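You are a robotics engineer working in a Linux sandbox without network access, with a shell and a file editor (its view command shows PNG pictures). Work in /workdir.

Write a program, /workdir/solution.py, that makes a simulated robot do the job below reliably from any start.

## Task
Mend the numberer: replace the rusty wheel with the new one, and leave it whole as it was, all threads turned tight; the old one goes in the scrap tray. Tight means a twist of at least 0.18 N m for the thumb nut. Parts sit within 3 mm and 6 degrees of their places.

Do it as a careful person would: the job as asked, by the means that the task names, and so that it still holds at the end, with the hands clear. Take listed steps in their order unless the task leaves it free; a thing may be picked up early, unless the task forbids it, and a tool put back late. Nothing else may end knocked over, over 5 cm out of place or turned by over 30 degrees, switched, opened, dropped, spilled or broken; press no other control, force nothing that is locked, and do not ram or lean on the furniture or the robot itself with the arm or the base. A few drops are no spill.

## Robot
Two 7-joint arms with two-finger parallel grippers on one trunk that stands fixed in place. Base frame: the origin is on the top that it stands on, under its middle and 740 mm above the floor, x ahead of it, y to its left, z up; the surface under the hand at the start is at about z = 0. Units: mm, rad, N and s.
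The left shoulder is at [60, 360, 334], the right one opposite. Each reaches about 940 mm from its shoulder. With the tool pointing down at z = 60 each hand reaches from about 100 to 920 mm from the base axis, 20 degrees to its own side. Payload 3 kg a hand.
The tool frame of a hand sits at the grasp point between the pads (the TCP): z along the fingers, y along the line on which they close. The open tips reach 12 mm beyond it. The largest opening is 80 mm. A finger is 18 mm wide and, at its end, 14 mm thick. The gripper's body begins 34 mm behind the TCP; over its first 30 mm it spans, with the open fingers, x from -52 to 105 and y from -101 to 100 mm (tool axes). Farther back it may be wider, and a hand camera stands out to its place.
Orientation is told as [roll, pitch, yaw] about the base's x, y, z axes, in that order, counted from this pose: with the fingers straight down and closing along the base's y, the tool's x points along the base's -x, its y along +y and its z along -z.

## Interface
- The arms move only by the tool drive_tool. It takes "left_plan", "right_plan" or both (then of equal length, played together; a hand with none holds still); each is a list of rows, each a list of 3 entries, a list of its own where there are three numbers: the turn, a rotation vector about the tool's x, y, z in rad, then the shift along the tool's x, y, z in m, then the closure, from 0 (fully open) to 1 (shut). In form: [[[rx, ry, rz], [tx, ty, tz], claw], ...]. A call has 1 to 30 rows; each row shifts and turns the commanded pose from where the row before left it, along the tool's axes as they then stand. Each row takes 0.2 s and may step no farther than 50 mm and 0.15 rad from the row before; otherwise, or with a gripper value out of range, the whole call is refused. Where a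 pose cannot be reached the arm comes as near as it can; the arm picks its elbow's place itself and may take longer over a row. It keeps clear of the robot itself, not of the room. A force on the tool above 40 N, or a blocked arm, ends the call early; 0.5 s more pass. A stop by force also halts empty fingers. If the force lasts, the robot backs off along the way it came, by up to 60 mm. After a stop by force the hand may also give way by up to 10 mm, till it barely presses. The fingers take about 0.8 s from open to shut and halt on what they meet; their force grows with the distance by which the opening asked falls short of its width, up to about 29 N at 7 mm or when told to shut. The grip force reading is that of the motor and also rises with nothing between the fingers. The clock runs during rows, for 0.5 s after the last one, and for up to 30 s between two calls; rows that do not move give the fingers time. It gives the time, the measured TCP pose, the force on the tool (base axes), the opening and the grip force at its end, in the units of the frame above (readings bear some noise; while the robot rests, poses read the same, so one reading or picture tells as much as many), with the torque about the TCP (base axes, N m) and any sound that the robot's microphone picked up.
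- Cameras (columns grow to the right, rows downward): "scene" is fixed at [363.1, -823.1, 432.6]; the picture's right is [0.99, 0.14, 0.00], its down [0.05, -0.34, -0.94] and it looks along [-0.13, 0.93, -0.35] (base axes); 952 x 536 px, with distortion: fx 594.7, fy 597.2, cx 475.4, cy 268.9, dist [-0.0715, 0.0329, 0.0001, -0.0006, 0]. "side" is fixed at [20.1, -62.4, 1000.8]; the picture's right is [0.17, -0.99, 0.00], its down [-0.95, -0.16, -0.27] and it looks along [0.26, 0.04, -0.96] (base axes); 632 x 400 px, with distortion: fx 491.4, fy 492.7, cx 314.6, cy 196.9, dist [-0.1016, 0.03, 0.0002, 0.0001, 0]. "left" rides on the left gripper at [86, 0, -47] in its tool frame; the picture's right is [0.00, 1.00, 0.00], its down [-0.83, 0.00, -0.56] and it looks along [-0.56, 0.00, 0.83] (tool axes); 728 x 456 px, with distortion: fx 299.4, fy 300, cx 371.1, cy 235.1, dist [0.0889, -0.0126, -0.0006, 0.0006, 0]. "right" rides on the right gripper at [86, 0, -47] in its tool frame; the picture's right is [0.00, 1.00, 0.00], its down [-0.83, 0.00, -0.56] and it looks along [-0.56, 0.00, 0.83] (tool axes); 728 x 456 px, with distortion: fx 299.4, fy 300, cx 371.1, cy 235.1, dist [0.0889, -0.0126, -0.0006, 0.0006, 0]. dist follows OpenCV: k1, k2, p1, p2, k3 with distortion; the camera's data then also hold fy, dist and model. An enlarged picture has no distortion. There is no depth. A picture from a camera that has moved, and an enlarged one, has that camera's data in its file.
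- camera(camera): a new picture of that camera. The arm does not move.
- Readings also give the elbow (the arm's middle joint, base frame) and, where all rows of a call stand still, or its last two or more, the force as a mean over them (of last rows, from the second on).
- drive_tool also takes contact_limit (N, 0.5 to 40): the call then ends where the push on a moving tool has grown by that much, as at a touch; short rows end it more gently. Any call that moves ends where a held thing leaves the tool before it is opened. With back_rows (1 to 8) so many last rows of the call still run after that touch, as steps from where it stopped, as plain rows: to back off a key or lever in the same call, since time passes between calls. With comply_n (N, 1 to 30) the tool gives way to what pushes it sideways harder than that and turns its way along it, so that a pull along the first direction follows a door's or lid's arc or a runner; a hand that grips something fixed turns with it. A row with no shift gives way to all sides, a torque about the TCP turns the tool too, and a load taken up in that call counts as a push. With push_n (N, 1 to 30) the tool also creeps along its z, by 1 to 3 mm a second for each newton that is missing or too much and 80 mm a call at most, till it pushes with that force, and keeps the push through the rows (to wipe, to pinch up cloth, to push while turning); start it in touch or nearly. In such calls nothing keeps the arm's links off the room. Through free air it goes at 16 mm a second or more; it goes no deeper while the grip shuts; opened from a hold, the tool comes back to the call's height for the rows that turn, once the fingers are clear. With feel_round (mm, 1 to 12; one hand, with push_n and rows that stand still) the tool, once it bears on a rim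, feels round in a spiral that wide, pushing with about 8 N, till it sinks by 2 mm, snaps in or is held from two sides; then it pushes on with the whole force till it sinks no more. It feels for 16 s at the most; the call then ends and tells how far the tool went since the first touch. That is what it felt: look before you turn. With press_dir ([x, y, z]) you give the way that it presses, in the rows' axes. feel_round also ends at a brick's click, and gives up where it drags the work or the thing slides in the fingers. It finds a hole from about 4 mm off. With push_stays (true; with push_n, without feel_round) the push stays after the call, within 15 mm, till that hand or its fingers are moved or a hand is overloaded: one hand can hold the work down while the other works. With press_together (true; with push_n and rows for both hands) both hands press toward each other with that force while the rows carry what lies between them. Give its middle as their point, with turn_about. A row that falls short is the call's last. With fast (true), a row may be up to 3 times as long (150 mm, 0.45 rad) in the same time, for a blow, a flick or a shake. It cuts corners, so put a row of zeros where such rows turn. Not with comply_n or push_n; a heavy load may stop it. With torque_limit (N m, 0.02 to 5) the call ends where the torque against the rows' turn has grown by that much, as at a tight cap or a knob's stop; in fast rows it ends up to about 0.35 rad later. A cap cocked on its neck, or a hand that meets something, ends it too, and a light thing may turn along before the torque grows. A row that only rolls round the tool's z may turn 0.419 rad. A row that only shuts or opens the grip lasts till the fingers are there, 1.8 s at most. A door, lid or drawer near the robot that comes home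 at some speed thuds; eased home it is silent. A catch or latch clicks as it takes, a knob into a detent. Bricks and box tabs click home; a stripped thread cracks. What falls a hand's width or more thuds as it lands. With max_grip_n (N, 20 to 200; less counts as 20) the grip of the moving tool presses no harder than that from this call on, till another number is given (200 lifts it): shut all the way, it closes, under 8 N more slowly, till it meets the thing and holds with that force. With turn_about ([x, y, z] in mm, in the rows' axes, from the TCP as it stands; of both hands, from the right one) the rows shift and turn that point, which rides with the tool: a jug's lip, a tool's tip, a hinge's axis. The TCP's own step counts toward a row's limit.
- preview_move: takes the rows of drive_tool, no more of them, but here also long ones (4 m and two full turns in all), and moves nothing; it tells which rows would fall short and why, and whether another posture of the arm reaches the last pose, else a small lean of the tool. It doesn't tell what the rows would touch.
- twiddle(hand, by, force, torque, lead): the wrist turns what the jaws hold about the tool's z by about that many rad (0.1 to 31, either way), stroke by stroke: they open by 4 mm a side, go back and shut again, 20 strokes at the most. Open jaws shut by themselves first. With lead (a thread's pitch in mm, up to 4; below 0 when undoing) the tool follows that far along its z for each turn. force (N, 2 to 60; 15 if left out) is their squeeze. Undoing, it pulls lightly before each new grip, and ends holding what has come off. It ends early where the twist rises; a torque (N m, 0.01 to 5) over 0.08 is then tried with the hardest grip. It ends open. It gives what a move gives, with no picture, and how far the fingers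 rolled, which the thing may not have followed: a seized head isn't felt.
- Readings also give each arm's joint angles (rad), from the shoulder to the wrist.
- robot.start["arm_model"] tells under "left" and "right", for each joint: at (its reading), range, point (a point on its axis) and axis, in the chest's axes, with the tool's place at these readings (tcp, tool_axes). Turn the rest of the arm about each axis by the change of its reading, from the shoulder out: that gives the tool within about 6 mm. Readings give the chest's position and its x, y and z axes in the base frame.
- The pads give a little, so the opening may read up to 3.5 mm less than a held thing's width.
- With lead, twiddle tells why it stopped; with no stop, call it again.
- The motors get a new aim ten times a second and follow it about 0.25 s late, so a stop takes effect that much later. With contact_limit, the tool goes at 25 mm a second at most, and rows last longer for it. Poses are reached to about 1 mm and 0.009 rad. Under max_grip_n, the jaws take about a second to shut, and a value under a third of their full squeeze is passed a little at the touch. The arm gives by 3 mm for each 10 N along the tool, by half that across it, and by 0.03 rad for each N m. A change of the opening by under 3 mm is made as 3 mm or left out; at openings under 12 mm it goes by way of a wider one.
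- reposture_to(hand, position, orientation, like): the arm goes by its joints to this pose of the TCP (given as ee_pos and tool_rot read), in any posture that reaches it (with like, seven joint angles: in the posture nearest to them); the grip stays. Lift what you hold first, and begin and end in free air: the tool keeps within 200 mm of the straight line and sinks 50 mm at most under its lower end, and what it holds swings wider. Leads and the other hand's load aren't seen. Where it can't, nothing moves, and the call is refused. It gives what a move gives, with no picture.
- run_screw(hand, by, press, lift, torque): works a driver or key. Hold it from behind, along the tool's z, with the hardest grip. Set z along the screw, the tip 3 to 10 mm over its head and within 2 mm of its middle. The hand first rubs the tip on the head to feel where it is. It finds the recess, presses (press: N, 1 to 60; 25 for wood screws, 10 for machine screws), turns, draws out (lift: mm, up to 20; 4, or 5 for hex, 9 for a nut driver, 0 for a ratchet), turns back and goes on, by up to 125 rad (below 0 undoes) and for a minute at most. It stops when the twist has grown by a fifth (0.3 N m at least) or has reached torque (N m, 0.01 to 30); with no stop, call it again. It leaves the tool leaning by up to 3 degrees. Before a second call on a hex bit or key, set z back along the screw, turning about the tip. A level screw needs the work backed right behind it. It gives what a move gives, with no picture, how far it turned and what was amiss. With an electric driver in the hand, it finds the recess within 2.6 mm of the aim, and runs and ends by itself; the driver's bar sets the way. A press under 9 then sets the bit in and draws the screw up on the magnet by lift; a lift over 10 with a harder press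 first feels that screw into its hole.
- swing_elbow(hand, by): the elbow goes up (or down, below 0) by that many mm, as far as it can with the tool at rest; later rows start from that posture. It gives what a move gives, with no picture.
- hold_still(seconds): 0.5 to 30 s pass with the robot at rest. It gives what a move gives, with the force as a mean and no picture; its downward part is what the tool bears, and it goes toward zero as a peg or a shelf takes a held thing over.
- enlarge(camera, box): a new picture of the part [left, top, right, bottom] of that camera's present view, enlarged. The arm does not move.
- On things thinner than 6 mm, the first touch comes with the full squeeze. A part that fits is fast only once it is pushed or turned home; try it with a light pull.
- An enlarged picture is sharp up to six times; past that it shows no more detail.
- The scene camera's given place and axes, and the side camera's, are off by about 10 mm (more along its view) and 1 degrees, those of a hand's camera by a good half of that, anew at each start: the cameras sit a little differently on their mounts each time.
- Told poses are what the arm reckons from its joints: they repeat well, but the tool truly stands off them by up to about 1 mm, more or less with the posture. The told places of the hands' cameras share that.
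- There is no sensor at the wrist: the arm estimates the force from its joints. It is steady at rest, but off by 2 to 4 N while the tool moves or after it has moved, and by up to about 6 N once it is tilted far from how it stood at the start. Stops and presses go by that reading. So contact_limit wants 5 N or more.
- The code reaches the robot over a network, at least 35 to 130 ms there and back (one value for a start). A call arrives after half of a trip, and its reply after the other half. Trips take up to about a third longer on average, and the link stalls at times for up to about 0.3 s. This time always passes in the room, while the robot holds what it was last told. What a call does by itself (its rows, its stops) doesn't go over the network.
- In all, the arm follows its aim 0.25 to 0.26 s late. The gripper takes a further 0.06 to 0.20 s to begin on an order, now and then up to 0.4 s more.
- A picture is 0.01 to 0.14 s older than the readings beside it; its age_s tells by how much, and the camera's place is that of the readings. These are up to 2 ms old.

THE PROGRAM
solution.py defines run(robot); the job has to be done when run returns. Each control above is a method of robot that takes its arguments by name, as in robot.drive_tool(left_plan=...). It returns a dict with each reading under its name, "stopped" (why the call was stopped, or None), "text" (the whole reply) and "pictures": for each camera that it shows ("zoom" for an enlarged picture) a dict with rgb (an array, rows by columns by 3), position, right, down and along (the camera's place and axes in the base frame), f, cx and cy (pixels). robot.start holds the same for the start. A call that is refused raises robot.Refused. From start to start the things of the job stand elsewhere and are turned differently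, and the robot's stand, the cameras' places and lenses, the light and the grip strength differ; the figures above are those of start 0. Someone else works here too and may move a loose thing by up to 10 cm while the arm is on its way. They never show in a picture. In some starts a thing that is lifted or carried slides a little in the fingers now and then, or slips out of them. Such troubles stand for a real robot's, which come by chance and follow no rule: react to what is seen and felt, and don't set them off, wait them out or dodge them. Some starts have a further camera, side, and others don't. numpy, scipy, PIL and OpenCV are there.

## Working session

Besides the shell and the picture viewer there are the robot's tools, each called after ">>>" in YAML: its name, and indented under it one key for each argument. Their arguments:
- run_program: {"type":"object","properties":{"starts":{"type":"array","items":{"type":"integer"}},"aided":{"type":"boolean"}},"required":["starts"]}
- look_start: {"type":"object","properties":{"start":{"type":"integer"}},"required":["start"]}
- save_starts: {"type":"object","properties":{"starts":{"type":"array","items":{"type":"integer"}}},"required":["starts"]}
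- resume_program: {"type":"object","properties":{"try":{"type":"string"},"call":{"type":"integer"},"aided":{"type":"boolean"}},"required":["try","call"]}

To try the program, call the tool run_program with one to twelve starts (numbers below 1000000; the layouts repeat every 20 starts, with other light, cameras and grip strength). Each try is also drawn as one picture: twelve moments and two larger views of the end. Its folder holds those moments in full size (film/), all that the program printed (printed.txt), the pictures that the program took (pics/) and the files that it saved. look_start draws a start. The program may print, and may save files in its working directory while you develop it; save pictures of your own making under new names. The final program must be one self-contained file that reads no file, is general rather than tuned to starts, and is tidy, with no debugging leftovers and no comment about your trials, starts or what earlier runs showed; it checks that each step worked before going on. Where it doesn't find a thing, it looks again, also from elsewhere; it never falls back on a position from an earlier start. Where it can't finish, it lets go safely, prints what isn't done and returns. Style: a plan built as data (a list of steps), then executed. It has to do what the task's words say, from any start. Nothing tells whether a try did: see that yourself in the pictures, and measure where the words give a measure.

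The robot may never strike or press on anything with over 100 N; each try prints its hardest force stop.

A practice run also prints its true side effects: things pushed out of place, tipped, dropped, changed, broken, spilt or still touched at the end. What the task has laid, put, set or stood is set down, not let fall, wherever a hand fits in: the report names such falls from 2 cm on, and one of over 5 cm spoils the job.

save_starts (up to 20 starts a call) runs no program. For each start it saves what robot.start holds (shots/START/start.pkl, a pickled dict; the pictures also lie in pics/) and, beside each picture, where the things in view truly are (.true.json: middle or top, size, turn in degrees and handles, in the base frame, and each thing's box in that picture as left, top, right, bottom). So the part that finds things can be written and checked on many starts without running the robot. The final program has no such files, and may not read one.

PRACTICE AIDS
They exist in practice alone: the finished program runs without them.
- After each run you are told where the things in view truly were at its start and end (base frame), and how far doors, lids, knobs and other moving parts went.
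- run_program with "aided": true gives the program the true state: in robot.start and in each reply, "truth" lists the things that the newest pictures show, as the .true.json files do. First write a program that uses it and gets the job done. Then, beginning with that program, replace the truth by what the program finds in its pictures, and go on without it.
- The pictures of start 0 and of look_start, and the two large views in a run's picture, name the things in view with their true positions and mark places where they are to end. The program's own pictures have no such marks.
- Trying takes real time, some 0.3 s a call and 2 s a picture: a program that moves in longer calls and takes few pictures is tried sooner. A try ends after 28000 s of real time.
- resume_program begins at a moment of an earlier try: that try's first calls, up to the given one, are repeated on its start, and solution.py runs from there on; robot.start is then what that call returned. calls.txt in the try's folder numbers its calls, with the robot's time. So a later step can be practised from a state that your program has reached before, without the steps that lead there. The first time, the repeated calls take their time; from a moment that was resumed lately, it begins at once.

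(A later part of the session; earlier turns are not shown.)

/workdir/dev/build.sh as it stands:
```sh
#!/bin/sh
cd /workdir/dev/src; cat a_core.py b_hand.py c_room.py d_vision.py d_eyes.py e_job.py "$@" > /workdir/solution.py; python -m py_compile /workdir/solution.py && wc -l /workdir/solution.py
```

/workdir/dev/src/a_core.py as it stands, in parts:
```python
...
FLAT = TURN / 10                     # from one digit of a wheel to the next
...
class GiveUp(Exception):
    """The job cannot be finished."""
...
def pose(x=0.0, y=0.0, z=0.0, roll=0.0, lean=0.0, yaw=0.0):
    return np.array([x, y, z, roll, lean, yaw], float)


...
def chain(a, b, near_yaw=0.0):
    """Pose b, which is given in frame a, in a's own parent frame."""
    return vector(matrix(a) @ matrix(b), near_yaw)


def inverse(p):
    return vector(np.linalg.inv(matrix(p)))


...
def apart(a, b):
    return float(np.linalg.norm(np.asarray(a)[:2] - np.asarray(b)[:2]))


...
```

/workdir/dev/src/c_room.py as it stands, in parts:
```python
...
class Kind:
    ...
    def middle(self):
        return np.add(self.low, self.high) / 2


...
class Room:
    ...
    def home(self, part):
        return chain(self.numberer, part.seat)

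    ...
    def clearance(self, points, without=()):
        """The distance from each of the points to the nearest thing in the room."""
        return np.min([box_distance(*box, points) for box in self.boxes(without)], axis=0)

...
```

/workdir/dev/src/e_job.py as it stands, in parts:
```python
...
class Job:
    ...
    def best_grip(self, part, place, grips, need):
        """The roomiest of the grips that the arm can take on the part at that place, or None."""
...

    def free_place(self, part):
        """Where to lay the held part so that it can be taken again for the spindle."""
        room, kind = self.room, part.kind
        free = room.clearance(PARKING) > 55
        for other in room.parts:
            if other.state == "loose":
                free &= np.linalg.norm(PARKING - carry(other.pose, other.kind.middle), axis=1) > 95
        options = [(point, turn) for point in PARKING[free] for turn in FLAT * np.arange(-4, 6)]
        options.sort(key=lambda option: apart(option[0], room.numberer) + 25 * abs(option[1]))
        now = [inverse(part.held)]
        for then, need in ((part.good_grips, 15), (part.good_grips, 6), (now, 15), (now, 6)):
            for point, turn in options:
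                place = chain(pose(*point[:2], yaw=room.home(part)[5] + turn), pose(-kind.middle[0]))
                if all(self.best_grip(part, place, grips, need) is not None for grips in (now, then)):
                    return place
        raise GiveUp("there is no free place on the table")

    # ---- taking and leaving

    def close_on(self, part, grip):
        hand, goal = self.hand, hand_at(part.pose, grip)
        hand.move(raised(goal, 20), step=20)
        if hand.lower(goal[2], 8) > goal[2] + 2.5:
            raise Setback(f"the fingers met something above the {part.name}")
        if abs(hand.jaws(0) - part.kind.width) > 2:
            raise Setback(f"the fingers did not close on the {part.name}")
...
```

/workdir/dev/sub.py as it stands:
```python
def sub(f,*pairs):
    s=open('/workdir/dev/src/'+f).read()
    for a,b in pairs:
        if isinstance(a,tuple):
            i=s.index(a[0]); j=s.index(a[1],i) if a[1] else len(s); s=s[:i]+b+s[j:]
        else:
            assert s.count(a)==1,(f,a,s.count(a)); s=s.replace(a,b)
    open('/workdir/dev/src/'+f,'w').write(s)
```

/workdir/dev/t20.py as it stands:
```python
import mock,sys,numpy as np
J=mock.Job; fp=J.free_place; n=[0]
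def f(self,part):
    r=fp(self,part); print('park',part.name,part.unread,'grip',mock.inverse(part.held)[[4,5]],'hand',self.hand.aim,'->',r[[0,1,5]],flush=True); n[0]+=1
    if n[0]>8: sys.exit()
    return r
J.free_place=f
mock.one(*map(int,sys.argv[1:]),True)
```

```bash
cd /workdir/dev; python - <<'E'
from sub import sub
sub('e_job.py',(("    def free_place(self","    # ---- taking"),'''    def free_place(self, part):
        """Where to lay the held part: with room round it, and so that a good grip can take it again."""
        room, kind, now = self.room, part.kind, [inverse(part.held)]
        gaps = room.clearance(PARKING) - apart(kind.high, kind.middle)
        options = sorted((apart(point, room.numberer) - 0.8 * min(gap, 80) + 25 * abs(turn), gap, *point[:2], turn)
                         for point, gap in zip(PARKING, gaps) for turn in FLAT * np.arange(-4, 6))
        for then, (least_gap, need) in itertools.product((part.good_grips, now), ((35, 15), (10, 6))):
            for _, gap, x, y, turn in (option for option in options if option[1] > least_gap):
                place = chain(pose(x, y, yaw=room.home(part)[5] + turn), pose(-kind.middle[0]))
                if all(self.best_grip(part, place, grips, need) is not None for grips in (now, then)):
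                    return place
        raise GiveUp("there is no free place on the table")

'''),("for _, gap, x, y, turn in (option","for _, _, x, y, turn in (option"))
E
OMP_NUM_THREADS=1 timeout 300 python t20.py 19 1 1; ./build.sh z_log.py
```

```text
park thumb nut False grip [0. 0.] hand [235.  25. 200.   0.   0.   0.] -> [ 285. -150.    0.]
park bridge False grip [0. 0.] hand [256.   25.  150.1   0.    0.    0. ] -> [ 153.51 -155.03   -1.26]
park wheel 5 False grip [0.66 0.94] hand [233.25  22.6  153.1    0.     0.66  -2.2 ] -> [210.   225.    -2.51]
park wheel 4 False grip [0.66 0.94] hand [233.25  22.6  153.1    0.     0.66  -2.2 ] -> [ 210.   -275.     -1.26]
park new wheel True grip [ 0.4  -1.57] hand [213.51 -83.73  55.66  -0.     0.4   -1.85] -> [ 310.   -350.     -1.88]
Again, as the new wheel is not where it was.
park new wheel False grip [0.   1.57] hand [ 314.8  -388.33   53.1     0.      0.     -1.44] -> [ 235.   -100.      2.51]
19 1 OK 281 7 10s [('moved', 'new wheel', [314.8, -388.3, 3.3])] {}
1452 /workdir/solution.py
```

>>> run_program:
  starts: [0,1,3,7,8,12,13,19]
  aided: true

```text
start 0: the program ran to its end; ended at 816 s after 354 calls; force stops 0; side effects: none; picture: runs/026_start0/film.png
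truly, at the start (base frame, mm): wheel middle [285.0, -75.0, 36.0], turned -90.0 degrees; wheel middle [285.0, -75.0, 48.0], turned -90.0 degrees; wheel middle [285.0, 45.0, 6.0], turned 158.0 degrees; wheel middle [285.0, -75.0, 72.0], turned -90.0 degrees; wheel middle [285.0, -75.0, 84.0], turned -90.0 degrees; brass bridge middle [306.0, -75.0, 96.0], turned -90.0 degrees; thumb nut middle [285.0, -75.0, 108.0], turned -90.0 degrees; rusty wheel middle [285.0, -75.0, 60.0], turned -90.0 degrees; scrap tray top [368.0, 188.0, 4.0], turned -61.0 degrees; numberer leaflet middle [553.0, -175.0, 133.0], turned -91.0 degrees; scrap tray middle [368.0, 188.0, 16.0], turned -61.0 degrees
truly, at the end (base frame, mm): wheel middle [285.0, -75.0, 36.0], turned -90.0 degrees; wheel middle [285.0, -75.0, 48.0], turned -90.0 degrees; wheel middle [285.0, -75.0, 60.0], turned -90.0 degrees; wheel middle [285.0, -75.0, 72.0], turned -90.0 degrees; wheel middle [285.0, -75.0, 84.0], turned -90.0 degrees; brass bridge middle [306.0, -75.0, 96.0], turned -90.0 degrees; thumb nut middle [285.0, -75.0, 108.0], turned -120.0 degrees; rusty wheel middle [364.0, 187.0, 10.0], turned 36.0 degrees; scrap tray top [368.0, 188.0, 4.0], turned -61.0 degrees; numberer leaflet middle [553.0, -175.0, 133.0], turned -91.0 degrees; scrap tray middle [368.0, 188.0, 16.0], turned -61.0 degrees
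Again, as a move fell short (None).
Done: the numberer is mended and the rusty wheel lies in the scrap tray.

start 1: the program ran to its end; ended at 1390 s after 822 calls; force stops 0; side effects: none; picture: runs/026_start1/film.png
truly, at the start (base frame, mm): wheel middle [335.0, -75.0, 36.0], turned -90.0 degrees; wheel middle [335.0, -75.0, 48.0], turned -90.0 degrees; wheel middle [179.0, -102.0, 6.0], turned -23.0 degrees; wheel middle [335.0, -75.0, 72.0], turned -90.0 degrees; wheel middle [335.0, -75.0, 84.0], turned -90.0 degrees; brass bridge middle [356.0, -75.0, 96.0], turned -90.0 degrees; thumb nut middle [335.0, -75.0, 108.0], turned -90.0 degrees; rusty wheel middle [335.0, -75.0, 60.0], turned -90.0 degrees; scrap tray top [398.0, 217.0, 4.0], turned -128.0 degrees; numberer leaflet middle [615.0, 9.0, 133.0], turned -91.0 degrees; scrap tray middle [398.0, 217.0, 16.0], turned -128.0 degrees
truly, at the end (base frame, mm): wheel middle [335.0, -75.0, 36.0], turned -90.0 degrees; wheel middle [335.0, -75.0, 48.0], turned -90.0 degrees; wheel middle [335.0, -75.0, 60.0], turned -90.0 degrees; wheel middle [335.0, -75.0, 72.0], turned -90.0 degrees; wheel middle [335.0, -75.0, 84.0], turned -90.0 degrees; brass bridge middle [356.0, -75.0, 96.0], turned -90.0 degrees; thumb nut middle [335.0, -75.0, 108.0], turned -29.0 degrees; rusty wheel middle [397.0, 218.0, 10.0], turned 7.0 degrees; scrap tray top [398.0, 217.0, 4.0], turned -128.0 degrees; numberer leaflet middle [615.0, 9.0, 133.0], turned -91.0 degrees; scrap tray middle [398.0, 217.0, 16.0], turned -128.0 degrees
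Again, as the bridge has left the fingers.
Again, as the wheel 4 has left the fingers.
Again, as the bridge could not be taken the right way round.
Again, as the bridge could not be taken the right way round.
Again, as the bridge could not be taken the right way round.
Again, as the bridge could not be taken the right way round.
Again, as the bridge has left the fingers.
Done: the numberer is mended and the rusty wheel lies in the scrap tray.

start 3: the program ran to its end; ended at 916 s after 468 calls; force stops 0; side effects: none; picture: runs/026_start3/film.png
truly, at the start (base frame, mm): wheel middle [385.0, -75.0, 36.0], turned -90.0 degrees; wheel middle [385.0, -75.0, 48.0], turned -90.0 degrees; wheel middle [500.0, -72.0, 6.0], turned 62.0 degrees; wheel middle [385.0, -75.0, 72.0], turned -90.0 degrees; wheel middle [385.0, -75.0, 84.0], turned -90.0 degrees; brass bridge middle [406.0, -75.0, 96.0], turned -90.0 degrees; thumb nut middle [385.0, -75.0, 108.0], turned -90.0 degrees; rusty wheel middle [385.0, -75.0, 60.0], turned -90.0 degrees; scrap tray top [469.0, 200.0, 4.0], turned -92.0 degrees; numberer leaflet middle [659.0, -55.0, 133.0], turned -94.0 degrees; scrap tray middle [469.0, 200.0, 16.0], turned -92.0 degrees
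truly, at the end (base frame, mm): wheel middle [385.0, -75.0, 36.0], turned -90.0 degrees; wheel middle [385.0, -75.0, 48.0], turned -90.0 degrees; wheel middle [385.0, -75.0, 60.0], turned -90.0 degrees; wheel middle [385.0, -75.0, 72.0], turned -90.0 degrees; wheel middle [385.0, -75.0, 84.0], turned -90.0 degrees; brass bridge middle [406.0, -75.0, 96.0], turned -90.0 degrees; thumb nut middle [385.0, -75.0, 108.0], turned -101.0 degrees; rusty wheel middle [465.0, 201.0, 10.0], turned 7.0 degrees; scrap tray top [469.0, 200.0, 4.0], turned -92.0 degrees; numberer leaflet middle [659.0, -55.0, 133.0], turned -94.0 degrees; scrap tray middle [469.0, 200.0, 16.0], turned -92.0 degrees
Again, as it found no way there; nothing moved.
Again, as it found no way there; nothing moved.
Again, as it found no way there; nothing moved.
Again, as it found no way there; nothing moved.
Again, as the wheel 5 has left the fingers.
Again, as the wheel 5 has left the fingers.
Again, as it found no way there; nothing moved.
Again, as the thumb nut has left the fingers.
Done: the numberer is mended and the rusty wheel lies in the scrap tray.

start 7: the program ran to its end; ended at 694 s after 402 calls; force stops 0; side effects: head wheel is still touched; picture: runs/026_start7/film.png
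truly, at the start (base frame, mm): wheel middle [335.0, -75.0, 36.0], turned -90.0 degrees; wheel middle [335.0, -75.0, 48.0], turned -90.0 degrees; wheel middle [270.0, -228.0, 6.0], turned 45.0 degrees; wheel middle [335.0, -75.0, 72.0], turned -90.0 degrees; wheel middle [335.0, -75.0, 84.0], turned -90.0 degrees; brass bridge middle [356.0, -75.0, 96.0], turned -90.0 degrees; thumb nut middle [335.0, -75.0, 108.0], turned -90.0 degrees; rusty wheel middle [335.0, -75.0, 60.0], turned -90.0 degrees; scrap tray top [217.0, 212.0, 4.0], turned -87.0 degrees; numberer leaflet middle [571.0, -116.0, 133.0], turned -95.0 degrees
truly, at the end (base frame, mm): wheel middle [335.0, -75.0, 36.0], turned -90.0 degrees; wheel middle [335.0, -75.0, 48.0], turned -90.0 degrees; wheel middle [261.0, -225.0, 170.0], turned -54.0 degrees; wheel middle [161.0, -175.0, 6.0], turned 54.0 degrees; wheel middle [335.0, 75.0, 6.0], turned -162.0 degrees; brass bridge middle [360.0, -300.0, 5.0], turned -90.0 degrees; thumb nut middle [236.0, -100.0, 9.0], turned -93.0 degrees; rusty wheel middle [228.0, 212.0, 10.0], turned 21.0 degrees; scrap tray top [217.0, 212.0, 4.0], turned -87.0 degrees; numberer leaflet middle [571.0, -116.0, 133.0], turned -95.0 degrees
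Again, as the wheel 4 has left the fingers.
Again, as it found no way there; nothing moved.
Again, as it found no way there; nothing moved.
Again, as it found no way there; nothing moved.
Again, as it found no way there; nothing moved.
Again, as the new wheel has left the fingers.
Again, as the new wheel is not where it was.
Again, as it found no way there; nothing moved.
Again, as it found no way there; nothing moved.
Not done, as it found no way there; nothing moved: put on the new wheel; put on the wheel 4; put on the wheel 5; put on the bridge; put on the thumb nut; tighten the thumb nut

start 8: the program ran to its end; ended at 754 s after 338 calls; force stops 0; side effects: none; picture: runs/026_start8/film.png
truly, at the start (base frame, mm): wheel middle [285.0, -75.0, 36.0], turned -90.0 degrees; wheel middle [285.0, -75.0, 48.0], turned -90.0 degrees; wheel middle [298.0, -181.0, 6.0], turned 133.0 degrees; wheel middle [285.0, -75.0, 72.0], turned -90.0 degrees; wheel middle [285.0, -75.0, 84.0], turned -90.0 degrees; brass bridge middle [306.0, -75.0, 96.0], turned -90.0 degrees; thumb nut middle [285.0, -75.0, 108.0], turned -90.0 degrees; rusty wheel middle [285.0, -75.0, 60.0], turned -90.0 degrees; scrap tray top [247.0, 258.0, 4.0], turned -93.0 degrees; numberer leaflet middle [569.0, -19.0, 133.0], turned -88.0 degrees
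truly, at the end (base frame, mm): wheel middle [285.0, -75.0, 36.0], turned -90.0 degrees; wheel middle [285.0, -75.0, 48.0], turned -90.0 degrees; wheel middle [285.0, -75.0, 60.0], turned -90.0 degrees; wheel middle [285.0, -75.0, 72.0], turned -90.0 degrees; wheel middle [285.0, -75.0, 84.0], turned -90.0 degrees; brass bridge middle [305.0, -74.0, 96.0], turned -90.0 degrees; thumb nut middle [285.0, -75.0, 108.0], turned -128.0 degrees; rusty wheel middle [244.0, 257.0, 10.0], turned 36.0 degrees; scrap tray top [247.0, 258.0, 4.0], turned -93.0 degrees; numberer leaflet middle [569.0, -19.0, 133.0], turned -88.0 degrees; scrap tray middle [247.0, 258.0, 16.0], turned -93.0 degrees
Again, as it found no way there; nothing moved.
Again, as it found no way there; nothing moved.
Done: the numberer is mended and the rusty wheel lies in the scrap tray.

start 12: the program ran to its end; ended at 750 s after 339 calls; force stops 0; side effects: none; picture: runs/026_start12/film.png
truly, at the start (base frame, mm): wheel middle [285.0, -25.0, 36.0], turned -90.0 degrees; wheel middle [285.0, -25.0, 48.0], turned -90.0 degrees; wheel middle [150.0, -210.0, 6.0], turned 15.0 degrees; wheel middle [285.0, -25.0, 72.0], turned -90.0 degrees; wheel middle [285.0, -25.0, 84.0], turned -90.0 degrees; brass bridge middle [306.0, -25.0, 96.0], turned -90.0 degrees; thumb nut middle [285.0, -25.0, 108.0], turned -90.0 degrees; rusty wheel middle [285.0, -25.0, 60.0], turned -90.0 degrees; scrap tray top [413.0, 299.0, 4.0], turned -102.0 degrees; numberer leaflet middle [511.0, -110.0, 133.0], turned -77.0 degrees; scrap tray middle [413.0, 299.0, 16.0], turned -102.0 degrees
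truly, at the end (base frame, mm): wheel middle [285.0, -25.0, 36.0], turned -90.0 degrees; wheel middle [285.0, -25.0, 48.0], turned -90.0 degrees; wheel middle [285.0, -25.0, 60.0], turned -90.0 degrees; wheel middle [285.0, -25.0, 72.0], turned -90.0 degrees; wheel middle [285.0, -25.0, 84.0], turned -90.0 degrees; brass bridge middle [306.0, -25.0, 96.0], turned -90.0 degrees; thumb nut middle [285.0, -25.0, 108.0], turned -26.0 degrees; scrap tray top [413.0, 299.0, 4.0], turned -102.0 degrees; numberer leaflet middle [511.0, -110.0, 133.0], turned -77.0 degrees; scrap tray middle [413.0, 299.0, 16.0], turned -102.0 degrees
Done: the numberer is mended and the rusty wheel lies in the scrap tray.

start 13: the program ran to its end; ended at 773 s after 316 calls; force stops 0; side effects: none; picture: runs/026_start13/film.png
truly, at the start (base frame, mm): wheel middle [385.0, -75.0, 36.0], turned -90.0 degrees; wheel middle [385.0, -75.0, 48.0], turned -90.0 degrees; wheel middle [438.0, -213.0, 6.0], turned -62.0 degrees; wheel middle [385.0, -75.0, 72.0], turned -90.0 degrees; wheel middle [385.0, -75.0, 84.0], turned -90.0 degrees; brass bridge middle [406.0, -75.0, 96.0], turned -90.0 degrees; thumb nut middle [385.0, -75.0, 108.0], turned -90.0 degrees; rusty wheel middle [385.0, -75.0, 60.0], turned -90.0 degrees; scrap tray top [369.0, 265.0, 4.0], turned -69.0 degrees; numberer leaflet middle [608.0, -125.0, 133.0], turned -88.0 degrees; scrap tray middle [369.0, 265.0, 16.0], turned -69.0 degrees
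truly, at the end (base frame, mm): wheel middle [385.0, -75.0, 36.0], turned -90.0 degrees; wheel middle [385.0, -75.0, 48.0], turned -90.0 degrees; wheel middle [385.0, -75.0, 60.0], turned -90.0 degrees; wheel middle [385.0, -75.0, 72.0], turned -90.0 degrees; wheel middle [385.0, -76.0, 84.0], turned -90.0 degrees; brass bridge middle [405.0, -76.0, 96.0], turned -90.0 degrees; thumb nut middle [385.0, -75.0, 108.0], turned 96.0 degrees; rusty wheel middle [364.0, 267.0, 10.0], turned 21.0 degrees; scrap tray top [369.0, 265.0, 4.0], turned -69.0 degrees; numberer leaflet middle [608.0, -125.0, 133.0], turned -88.0 degrees; scrap tray middle [369.0, 265.0, 16.0], turned -69.0 degrees
Done: the numberer is mended and the rusty wheel lies in the scrap tray.

start 19: the program ran to its end; ended at 759 s after 334 calls; force stops 0; side effects: none; picture: runs/026_start19/film.png
truly, at the start (base frame, mm): wheel middle [235.0, 25.0, 36.0], turned -90.0 degrees; wheel middle [235.0, 25.0, 48.0], turned -90.0 degrees; wheel middle [214.0, -82.0, 6.0], turned -38.0 degrees; wheel middle [235.0, 25.0, 72.0], turned -90.0 degrees; wheel middle [235.0, 25.0, 84.0], turned -90.0 degrees; brass bridge middle [256.0, 25.0, 96.0], turned -90.0 degrees; thumb nut middle [235.0, 25.0, 108.0], turned -90.0 degrees; rusty wheel middle [235.0, 25.0, 60.0], turned -90.0 degrees; scrap tray top [295.0, 358.0, 4.0], turned -56.0 degrees; numberer leaflet middle [462.0, -71.0, 133.0], turned -97.0 degrees; scrap tray middle [295.0, 358.0, 16.0], turned -56.0 degrees
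truly, at the end (base frame, mm): wheel middle [235.0, 25.0, 36.0], turned -90.0 degrees; wheel middle [235.0, 25.0, 48.0], turned -90.0 degrees; wheel middle [235.0, 25.0, 60.0], turned -90.0 degrees; wheel middle [235.0, 24.0, 72.0], turned -90.0 degrees; wheel middle [235.0, 24.0, 84.0], turned -90.0 degrees; brass bridge middle [256.0, 25.0, 96.0], turned -90.0 degrees; thumb nut middle [235.0, 25.0, 108.0], turned -96.0 degrees; rusty wheel middle [302.0, 363.0, 10.0], turned 64.0 degrees; scrap tray top [295.0, 358.0, 4.0], turned -56.0 degrees; numberer leaflet middle [462.0, -71.0, 133.0], turned -97.0 degrees
Again, as the thumb nut has left the fingers.
Done: the numberer is mended and the rusty wheel lies in the scrap tray.
```

```bash
cd /workdir/runs; for r in 026_start3 026_start7 026_start8; do echo $r; grep -B3 "no way there" $r/moves.txt | grep -E "^[0-9]" | awk '{print}' | sed -E 's/ err.* E / E /; s/\[\(.*//' | cut -c1-150 | tail -9; done; grep -B3 "fell short" 026_start0/moves.txt | cut -c1-220; grep -v '^   pic' 026_start1/out.txt | cut -c1-150 | sed -n "/STEP fit ('bridge'/,\$p" | head -24
```

```text
026_start3
332.4 reposture [] [ 321.53 -127.43  180.     -0.      0.65   -1.88] E [143. 152. 572.] Q [ 1.18  0.5   0.04  1.76 -0.41  1.44 -0.5 ]   
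450.7 reposture [] [ 342.49 -110.56  150.     -0.      0.65   -1.99] E [152. 155. 571.] Q [ 1.13  0.5   0.06  1.84 -0.5   1.32 -0.54]   
451.8 reposture [] [ 301.42 -144.73  150.     -0.      0.66   -1.77] E [146. 129. 548.] Q [ 1.2   0.6   0.04  1.67 -0.34  1.47 -0.39]   
451.8 reposture [] [ 301.42 -144.73  150.     -0.      0.66   -1.77] E [146. 129. 548.] Q [ 1.2   0.6   0.04  1.67 -0.34  1.47 -0.39]   
455.3 drive [] [ 301.42 -144.73  180.     -0.      0.66   -1.77] E [143. 138. 559.] Q [ 1.2   0.56  0.05  1.66 -0.34  1.52 -0.41]   
455.3 reposture [] [ 301.42 -144.73  180.     -0.      0.66   -1.77] E [143. 138. 559.] Q [ 1.2   0.56  0.05  1.66 -0.34  1.52 -0.41]   
616.6 reposture [] [304.97 -88.87 150.    -0.     0.48  -2.2 ] E [129. 201. 611.] Q [ 1.13  0.3   0.06  2.15 -0.5   1.02 -0.68]   
617.9 reposture [] [ 282.46 -133.31  150.     -0.      0.57   -1.89] E [131. 153. 576.] Q [ 1.23  0.48  0.03  1.87 -0.35  1.29 -0.45]   
617.9 reposture [] [ 282.46 -133.31  150.     -0.      0.57   -1.89] E [131. 153. 576.] Q [ 1.23  0.48  0.03  1.87 -0.35  1.29 -0.45]   
026_start7
500.4 reposture [] [ 260.27 -228.17  151.51   -0.      0.66   -1.57] E [201.  93. 459.] Q [ 0.93  0.96  0.59  1.17 -0.55  1.81 -0.04]   
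517.5 reposture [] [ 309.12 -128.16  151.51   -0.      0.71   -1.99] E [136. 140. 563.] Q [ 1.23  0.54  0.03  1.79 -0.47  1.4  -0.51]   
517.5 reposture [] [ 309.12 -128.16  151.51   -0.      0.71   -1.99] E [136. 140. 563.] Q [ 1.23  0.54  0.03  1.79 -0.47  1.4  -0.51]   
660.5 drive [] [ 259.85 -225.    110.     -0.      0.01   -2.83] E [144. 148. 568.] Q [ 1.16  0.52  0.08  1.96 -0.08  0.67 -1.52]   
661.9 reposture [] [ 260.07 -225.64  110.     -0.      0.17   -2.51] E [133. 138. 562.] Q [ 1.24  0.54  0.03  1.9  -0.26  0.78 -1.05]   
661.9 reposture [] [ 260.07 -225.64  110.     -0.      0.17   -2.51] E [133. 138. 562.] Q [ 1.24  0.54  0.03  1.9  -0.26  0.78 -1.05]   
690.2 drive [] [ 260.49 -227.53   56.1    -0.      0.66   -1.57] E [203.  78. 414.] Q [ 0.97  1.1   0.53  1.16 -0.57  1.68 -0.03]   
691.7 drive [] [ 260.49 -227.53  151.79   -0.      0.66   -1.57] E [201.  93. 459.] Q [ 0.93  0.96  0.6   1.18 -0.55  1.81 -0.04]   
691.7 reposture [] [ 260.49 -227.53  151.79   -0.      0.66   -1.57] E [201.  93. 459.] Q [ 0.93  0.96  0.6   1.18 -0.55  1.81 -0.04]   
026_start8
432.7 drive [] [ 258.98 -227.87   56.1    -0.      0.66   -1.57] E [142.  60. 433.] Q [ 1.31  1.01 -0.02  1.2  -0.15  1.57 -0.23]   
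434.8 drive [] [ 258.98 -227.87  151.39   -0.      0.66   -1.57] E [193.  92. 465.] Q [ 0.97  0.93  0.52  1.19 -0.49  1.78 -0.07]   
434.8 reposture [] [ 258.98 -227.87  151.39   -0.      0.66   -1.57] E [193.  92. 465.] Q [ 0.97  0.93  0.52  1.19 -0.49  1.78 -0.07]   
436.0 reposture [] [ 258.98 -227.87  180.     -0.      0.66   -1.57] E [189.  96. 475.] Q [ 0.98  0.9   0.52  1.18 -0.48  1.83 -0.08]   
341.0 reposture [] [ 355.49 -260.42  153.1    -0.      0.57   -2.77] err [-0.09  0.02 -0.6 ] [-2.  2. -0.] F [0.2, 2.2, -1.0] w 44.4 E [141. 113. 531.] Q [ 1.26  0.67 -0.01  1.6  -0.67  1.02 -1.11]   [([357.0, -260.0, 14
342.4 reposture [] [ 356.87 -325.53  153.1    -0.      0.63   -2.83] err [ 0.03 -0.07 -0.2 ] [ 5. -2.  5.] F [-0.1, 2.3, -0.6] w 44.4 E [139.  77. 476.] Q [ 1.3   0.86 -0.01  1.27 -0.7   1.14 -1.19]   [([359.0, -325.0, 1
343.2 drive [] [ 356.87 -325.53   55.1    -0.      0.63   -2.83] err [-0.27  0.13 96.4 ] [ 5. -2.  5.] F [-0.6, 2.5, 0.0] w 44.4 E [139.  77. 476.] Q [ 1.3   0.87 -0.01  1.27 -0.7   1.13 -1.18]   [([359.0, -325.0, 141.0]
# Again, as a move fell short (None).
STEP fit ('bridge', 'loose', '') 567.4
STEP locate ('bridge', 'loose', '') 567.4
STEP pick ('bridge', 'loose', '') 567.4
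   fit [ 259.95 -200.83   -0.16   -0.     -0.     -3.16] 0.65 from [ 259.78 -200.72   -0.16   -3.16]
   in_hand False [0. 0. 0. 0. 0. 0.] 
STEP park ('bridge', 'held', '') 593.4
   in_hand False [0. 0. 0. 0. 0. 0.] 
   fit [ 189.21 -125.1     0.2    -0.     -0.      0.  ] 0.65 from [ 189.   -125.05    0.      0.  ]
STEP pick ('bridge', 'loose', '') 604.9
   fit [ 189.32 -125.07    0.13   -0.     -0.      0.  ] 0.66 from [ 189.21 -125.1     0.      0.  ]
   in_hand False [0. 0. 0. 0. 0. 0.] 
STEP park ('bridge', 'held', '') 618.5
   in_hand False [0. 0. 0. 0. 0. 0.] 
   fit [ 189.33 -124.75    0.13   -0.     -0.      0.  ] 0.65 from [ 189.   -125.05    0.      0.  ]
STEP pick ('bridge', 'loose', '') 629.8
   fit [ 189.33 -124.73    0.16    0.     -0.      0.  ] 0.64 from [ 189.33 -124.75    0.      0.  ]
   in_hand False [0. 0. 0. 0. 0. 0.] 
STEP park ('bridge', 'held', '') 643.1
   in_hand False [0. 0. 0. 0. 0. 0.] 
   fit [ 189.07 -124.74    0.03    0.     -0.      0.  ] 0.65 from [ 189.   -125.05    0.      0.  ]
STEP pick ('bridge', 'loose', '') 654.9
   fit [ 189.03 -124.77    0.01    0.     -0.      0.  ] 0.65 from [ 189.07 -124.74    0.      0.  ]
   in_hand False [0. 0. 0. 0. 0. 0.] 
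STEP park ('bridge', 'held', '') 668.6
```

```bash
cd /workdir/dev; cat build.sh; wc -l src/*; cat src/a_core.py src/b_hand.py
```

```text
#!/bin/sh
cd /workdir/dev/src; cat a_core.py b_hand.py c_room.py d_vision.py d_eyes.py e_job.py "$@" > /workdir/solution.py; python -m py_compile /workdir/solution.py && wc -l /workdir/solution.py
   99 src/a_core.py
  149 src/b_hand.py
  229 src/c_room.py
  274 src/d_eyes.py
   41 src/d_true_eyes.py
  190 src/d_vision.py
  449 src/e_job.py
  180 src/e_job0.py
    4 src/x_elbow.py
    9 src/x_glyph.py
    7 src/x_survey.py
   62 src/z_log.py
 1693 total
"""Mend the numberer: swap its rusty wheel for the new one and scrap the old one.

The left hand does the work and the looking. A pose is (x, y, z, roll, lean, yaw) in mm and rad.
A hand's frame is upright when the fingers point down: they close along y, the camera is at -x.
A part's frame lies on its underside, in the middle of the hole that goes on the spindle.
"""
import contextlib
import itertools
import math
import re
from dataclasses import dataclass

import cv2
import numpy as np
from scipy.optimize import least_squares
from scipy.spatial.transform import Rotation

TURN = 2 * math.pi
FLAT = TURN / 10                     # from one digit of a wheel to the next
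TOOL = np.diag([-1.0, 1.0, -1.0])    # the robot's tool axes in the hand's frame


class Setback(Exception):
    """A step went wrong in a way that another attempt may put right."""


class Slipped(Setback):
    """The held part has left the fingers."""


class GiveUp(Exception):
    """The job cannot be finished."""


# ---------------------------------------------------------------- geometry

def pose(x=0.0, y=0.0, z=0.0, roll=0.0, lean=0.0, yaw=0.0):
    return np.array([x, y, z, roll, lean, yaw], float)


def matrix(p):
    m = np.eye(4)
    m[:3, :3] = Rotation.from_euler("xyz", p[3:]).as_matrix()
    m[:3, 3] = p[:3]
    return m


def wrap(angle, period=TURN):
    return (angle + period / 2) % period - period / 2


def vector(m, near_yaw=0.0):
    p = np.r_[m[:3, 3], Rotation.from_matrix(m[:3, :3]).as_euler("xyz")]
    p[5] = near_yaw + wrap(p[5] - near_yaw)
    return p


def chain(a, b, near_yaw=0.0):
    """Pose b, which is given in frame a, in a's own parent frame."""
    return vector(matrix(a) @ matrix(b), near_yaw)


def inverse(p):
    return vector(np.linalg.inv(matrix(p)))


def carry(p, points):
    m = matrix(p)
    return np.asarray(points, float) @ m[:3, :3].T + m[:3, 3]


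def at_height(p, z):
    return np.r_[p[:2], z, p[3:]]


def raised(p, dz):
    return at_height(p, p[2] + dz)


def apart(a, b):
    return float(np.linalg.norm(np.asarray(a)[:2] - np.asarray(b)[:2]))


def tilt(p):
    return math.acos(np.clip(matrix(p)[2, 2], -1, 1))


def between(start, goals, step, turn):
    """Evenly spaced poses from start through the goals, without start itself."""
    way = []
    for goal in goals:
        change = goal - start
        n = max(1, math.ceil(np.linalg.norm(change[:3]) / step),
                math.ceil(np.linalg.norm(change[3:]) / turn))
        way += [start + change * (i + 1) / n for i in range(n)]
        start = goal
    return way


# ---------------------------------------------------------------- the arms

class Arm:
    """The postures of an arm that keep its elbow on top, and so away from the wall."""

    def __init__(self, start, side):
        model, chest = start["arm_model"][side], np.array(start["chest axes"])
        self.zero, self.limits = np.array(model["at"]), np.array(model["range"])
        self.limits[5, 0] = 0.1      # a straight wrist would make the elbow swing out
        self.points = model["point"] @ chest + start["chest position"]
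        self.axes = model["axis"] @ chest / np.linalg.norm(model["axis"], axis=1)[:, None]
        self.tcp = model["tcp"] @ chest + start["chest position"]
        self.hand_axes = Rotation.from_matrix((model["tool_axes"] @ chest).T @ TOOL).as_matrix()

    def links(self, joints):
        """Each joint's point and axis, and the hand's place and axes."""
        turn, shift, points, axes = np.eye(3), np.zeros(3), [], []
        for point, axis, angle in zip(self.points, self.axes, joints - self.zero):
            points.append(turn @ point + shift)
            axes.append(turn @ axis)
            turn = turn @ cv2.Rodrigues(axis * angle)[0]
            shift = points[-1] - turn @ point
        return np.array(points), np.array(axes), turn @ self.tcp + shift, turn @ self.hand_axes

    def posture(self, goal, margin=0.0):
        """The joint angles for the hand's pose, or None if they come within margin of a limit."""
        x, y, _ = carry(goal, (0, 0, 200)) - self.points[0]
        joints = np.array([-math.atan2(y, x), 0.3, 0, 2.2, 0, 1.2, goal[5] - math.atan2(y, x)])
        wanted = matrix(goal)[:3, :3]
        for _ in range(20):
            points, axes, tcp, hand_axes = self.links(joints)
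            miss = np.r_[goal[:3] - tcp, 300 * cv2.Rodrigues(wanted @ hand_axes.T)[0][:, 0]]
            if np.linalg.norm(miss) < 1:
                inside = np.minimum(joints - self.limits[:, 0], self.limits[:, 1] - joints)
                inside[3] = min(4 * inside[3], joints[3] - 0.6)     # the elbow may fold nearly all the way
                return joints if inside.min() > margin else None
            slopes = np.c_[np.cross(axes, tcp - points), 300 * axes].T * [1, 1, 0, 1, 1, 1, 1]
            step = np.linalg.lstsq(slopes, miss, rcond=None)[0]
            joints = joints + step / max(1, 2 * np.abs(step).max())
        return None

    def forearm(self, joints):
        """Points on the line from the elbow to the wrist."""
        return np.linspace(*self.links(joints)[0][3:5], 7)


class Hand:
    """Moves one arm to poses in the base frame and keeps track of its commanded pose."""

    def __init__(self, robot, side):
        self.robot, self.side, self.reply = robot, side, robot.start
        self.arm = Arm(robot.start, side)
        self.aim = pose()
        self.aim = self.pose
        self.opening = 80.0
        self.load = None

    def reading(self, name):
        return self.reply[f"{self.side}_{name}"]

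    @property
    def width(self):
        return self.reading("width")

    @property
    def pose(self):
        """The measured pose, its yaw wound up as far as the commanded one."""
        p = np.r_[self.reading("ee_pos"), self.reading("tool_rot")].astype(float)
        p[5] = self.aim[5] + wrap(p[5] - self.aim[5])
        return p

    def rows(self, way):
        rows, before = [], matrix(self.aim)
        for p in way:
            step = np.linalg.inv(before) @ matrix(p)
            turn = TOOL @ Rotation.from_matrix(step[:3, :3]).as_rotvec()
            rows.append([turn.tolist(), (TOOL @ step[:3, 3] / 1000).tolist(), 1 - self.opening / 80])
            before = matrix(p)
        return {f"{self.side}_plan": rows}

    def check_load(self):
        if self.load and self.width < self.load.kind.width - 8:
            raise Slipped(f"the {self.load.name} has left the fingers")

    def check_arrival(self, stop):
        off = self.pose - self.aim
        if stop or np.linalg.norm(off[:3]) > 4 or np.linalg.norm(off[3:]) > 0.04:
            self.aim = self.aim if stop else self.pose
            raise Setback(f"a move fell short ({stop})")

    def drive(self, way, **options):
        """Play the way, and return why it was stopped, if it was."""
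        for i in range(0, len(way), 30):
            piece, start = way[i:i + 30], self.aim
            self.reply = self.robot.drive_tool(**self.rows(piece), **options)
            stop, self.aim = self.reply["stopped"], piece[-1]
            if stop:
                line = np.array([start] + between(start, piece, 0.1, 0.002))
                self.aim = line[np.linalg.norm(line[:, :3] - self.pose[:3], axis=1).argmin()]
                if "row's line" not in stop:
                    self.aim = self.pose
            self.check_load()
            if stop:
                return stop
        return None

    def move(self, *goals, step=30):
        """Go through the goals in straight lines."""
        if not all(np.allclose(goal, self.aim) for goal in goals):
            self.check_arrival(self.drive(between(self.aim, goals, step, 0.13)))

    def reposture(self, goal):
        """Go to a goal close by, joint by joint, ending with the elbow on top."""
        joints = self.arm.posture(goal)
        if joints is None:
            raise Setback("a pose is out of reach")
        self.reply = self.robot.reposture_to(hand=self.side, position=goal[:3].tolist(),
                                             orientation=wrap(goal[3:]).tolist(), like=joints.tolist())
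        self.aim = goal
        if self.reply["stopped"]:
            self.aim = self.pose
        self.check_load()
        self.check_arrival(self.reply["stopped"])

    def lower(self, z, force=7):
        """Go straight down to z or to a touch, and return the height reached."""
        self.drive(between(self.aim, [at_height(self.aim, z)], 2, 0.13), contact_limit=force)
        return self.pose[2]

    def feel(self, radius):
        """Feel round on a rim for the way down, and return the height reached."""
        down = TOOL @ matrix(self.aim)[:3, :3].T @ [0, 0, -1.0]
        self.drive([self.aim] * 2, push_n=8, feel_round=radius, press_dir=down.tolist())
        self.aim = self.pose
        return self.aim[2]

    def jaws(self, opening):
        self.opening = opening
        self.drive([self.aim] * 2)
        return self.width

    def twiddle(self, **options):
        wrist = self.reading("joint angles")[6]
        self.reply = self.robot.twiddle(hand=self.side, **options)
        self.aim = self.aim + pose(yaw=self.reading("joint angles")[6] - wrist)
        self.aim, self.opening = self.pose, self.width
        return self.reply["stopped"] or ""
```

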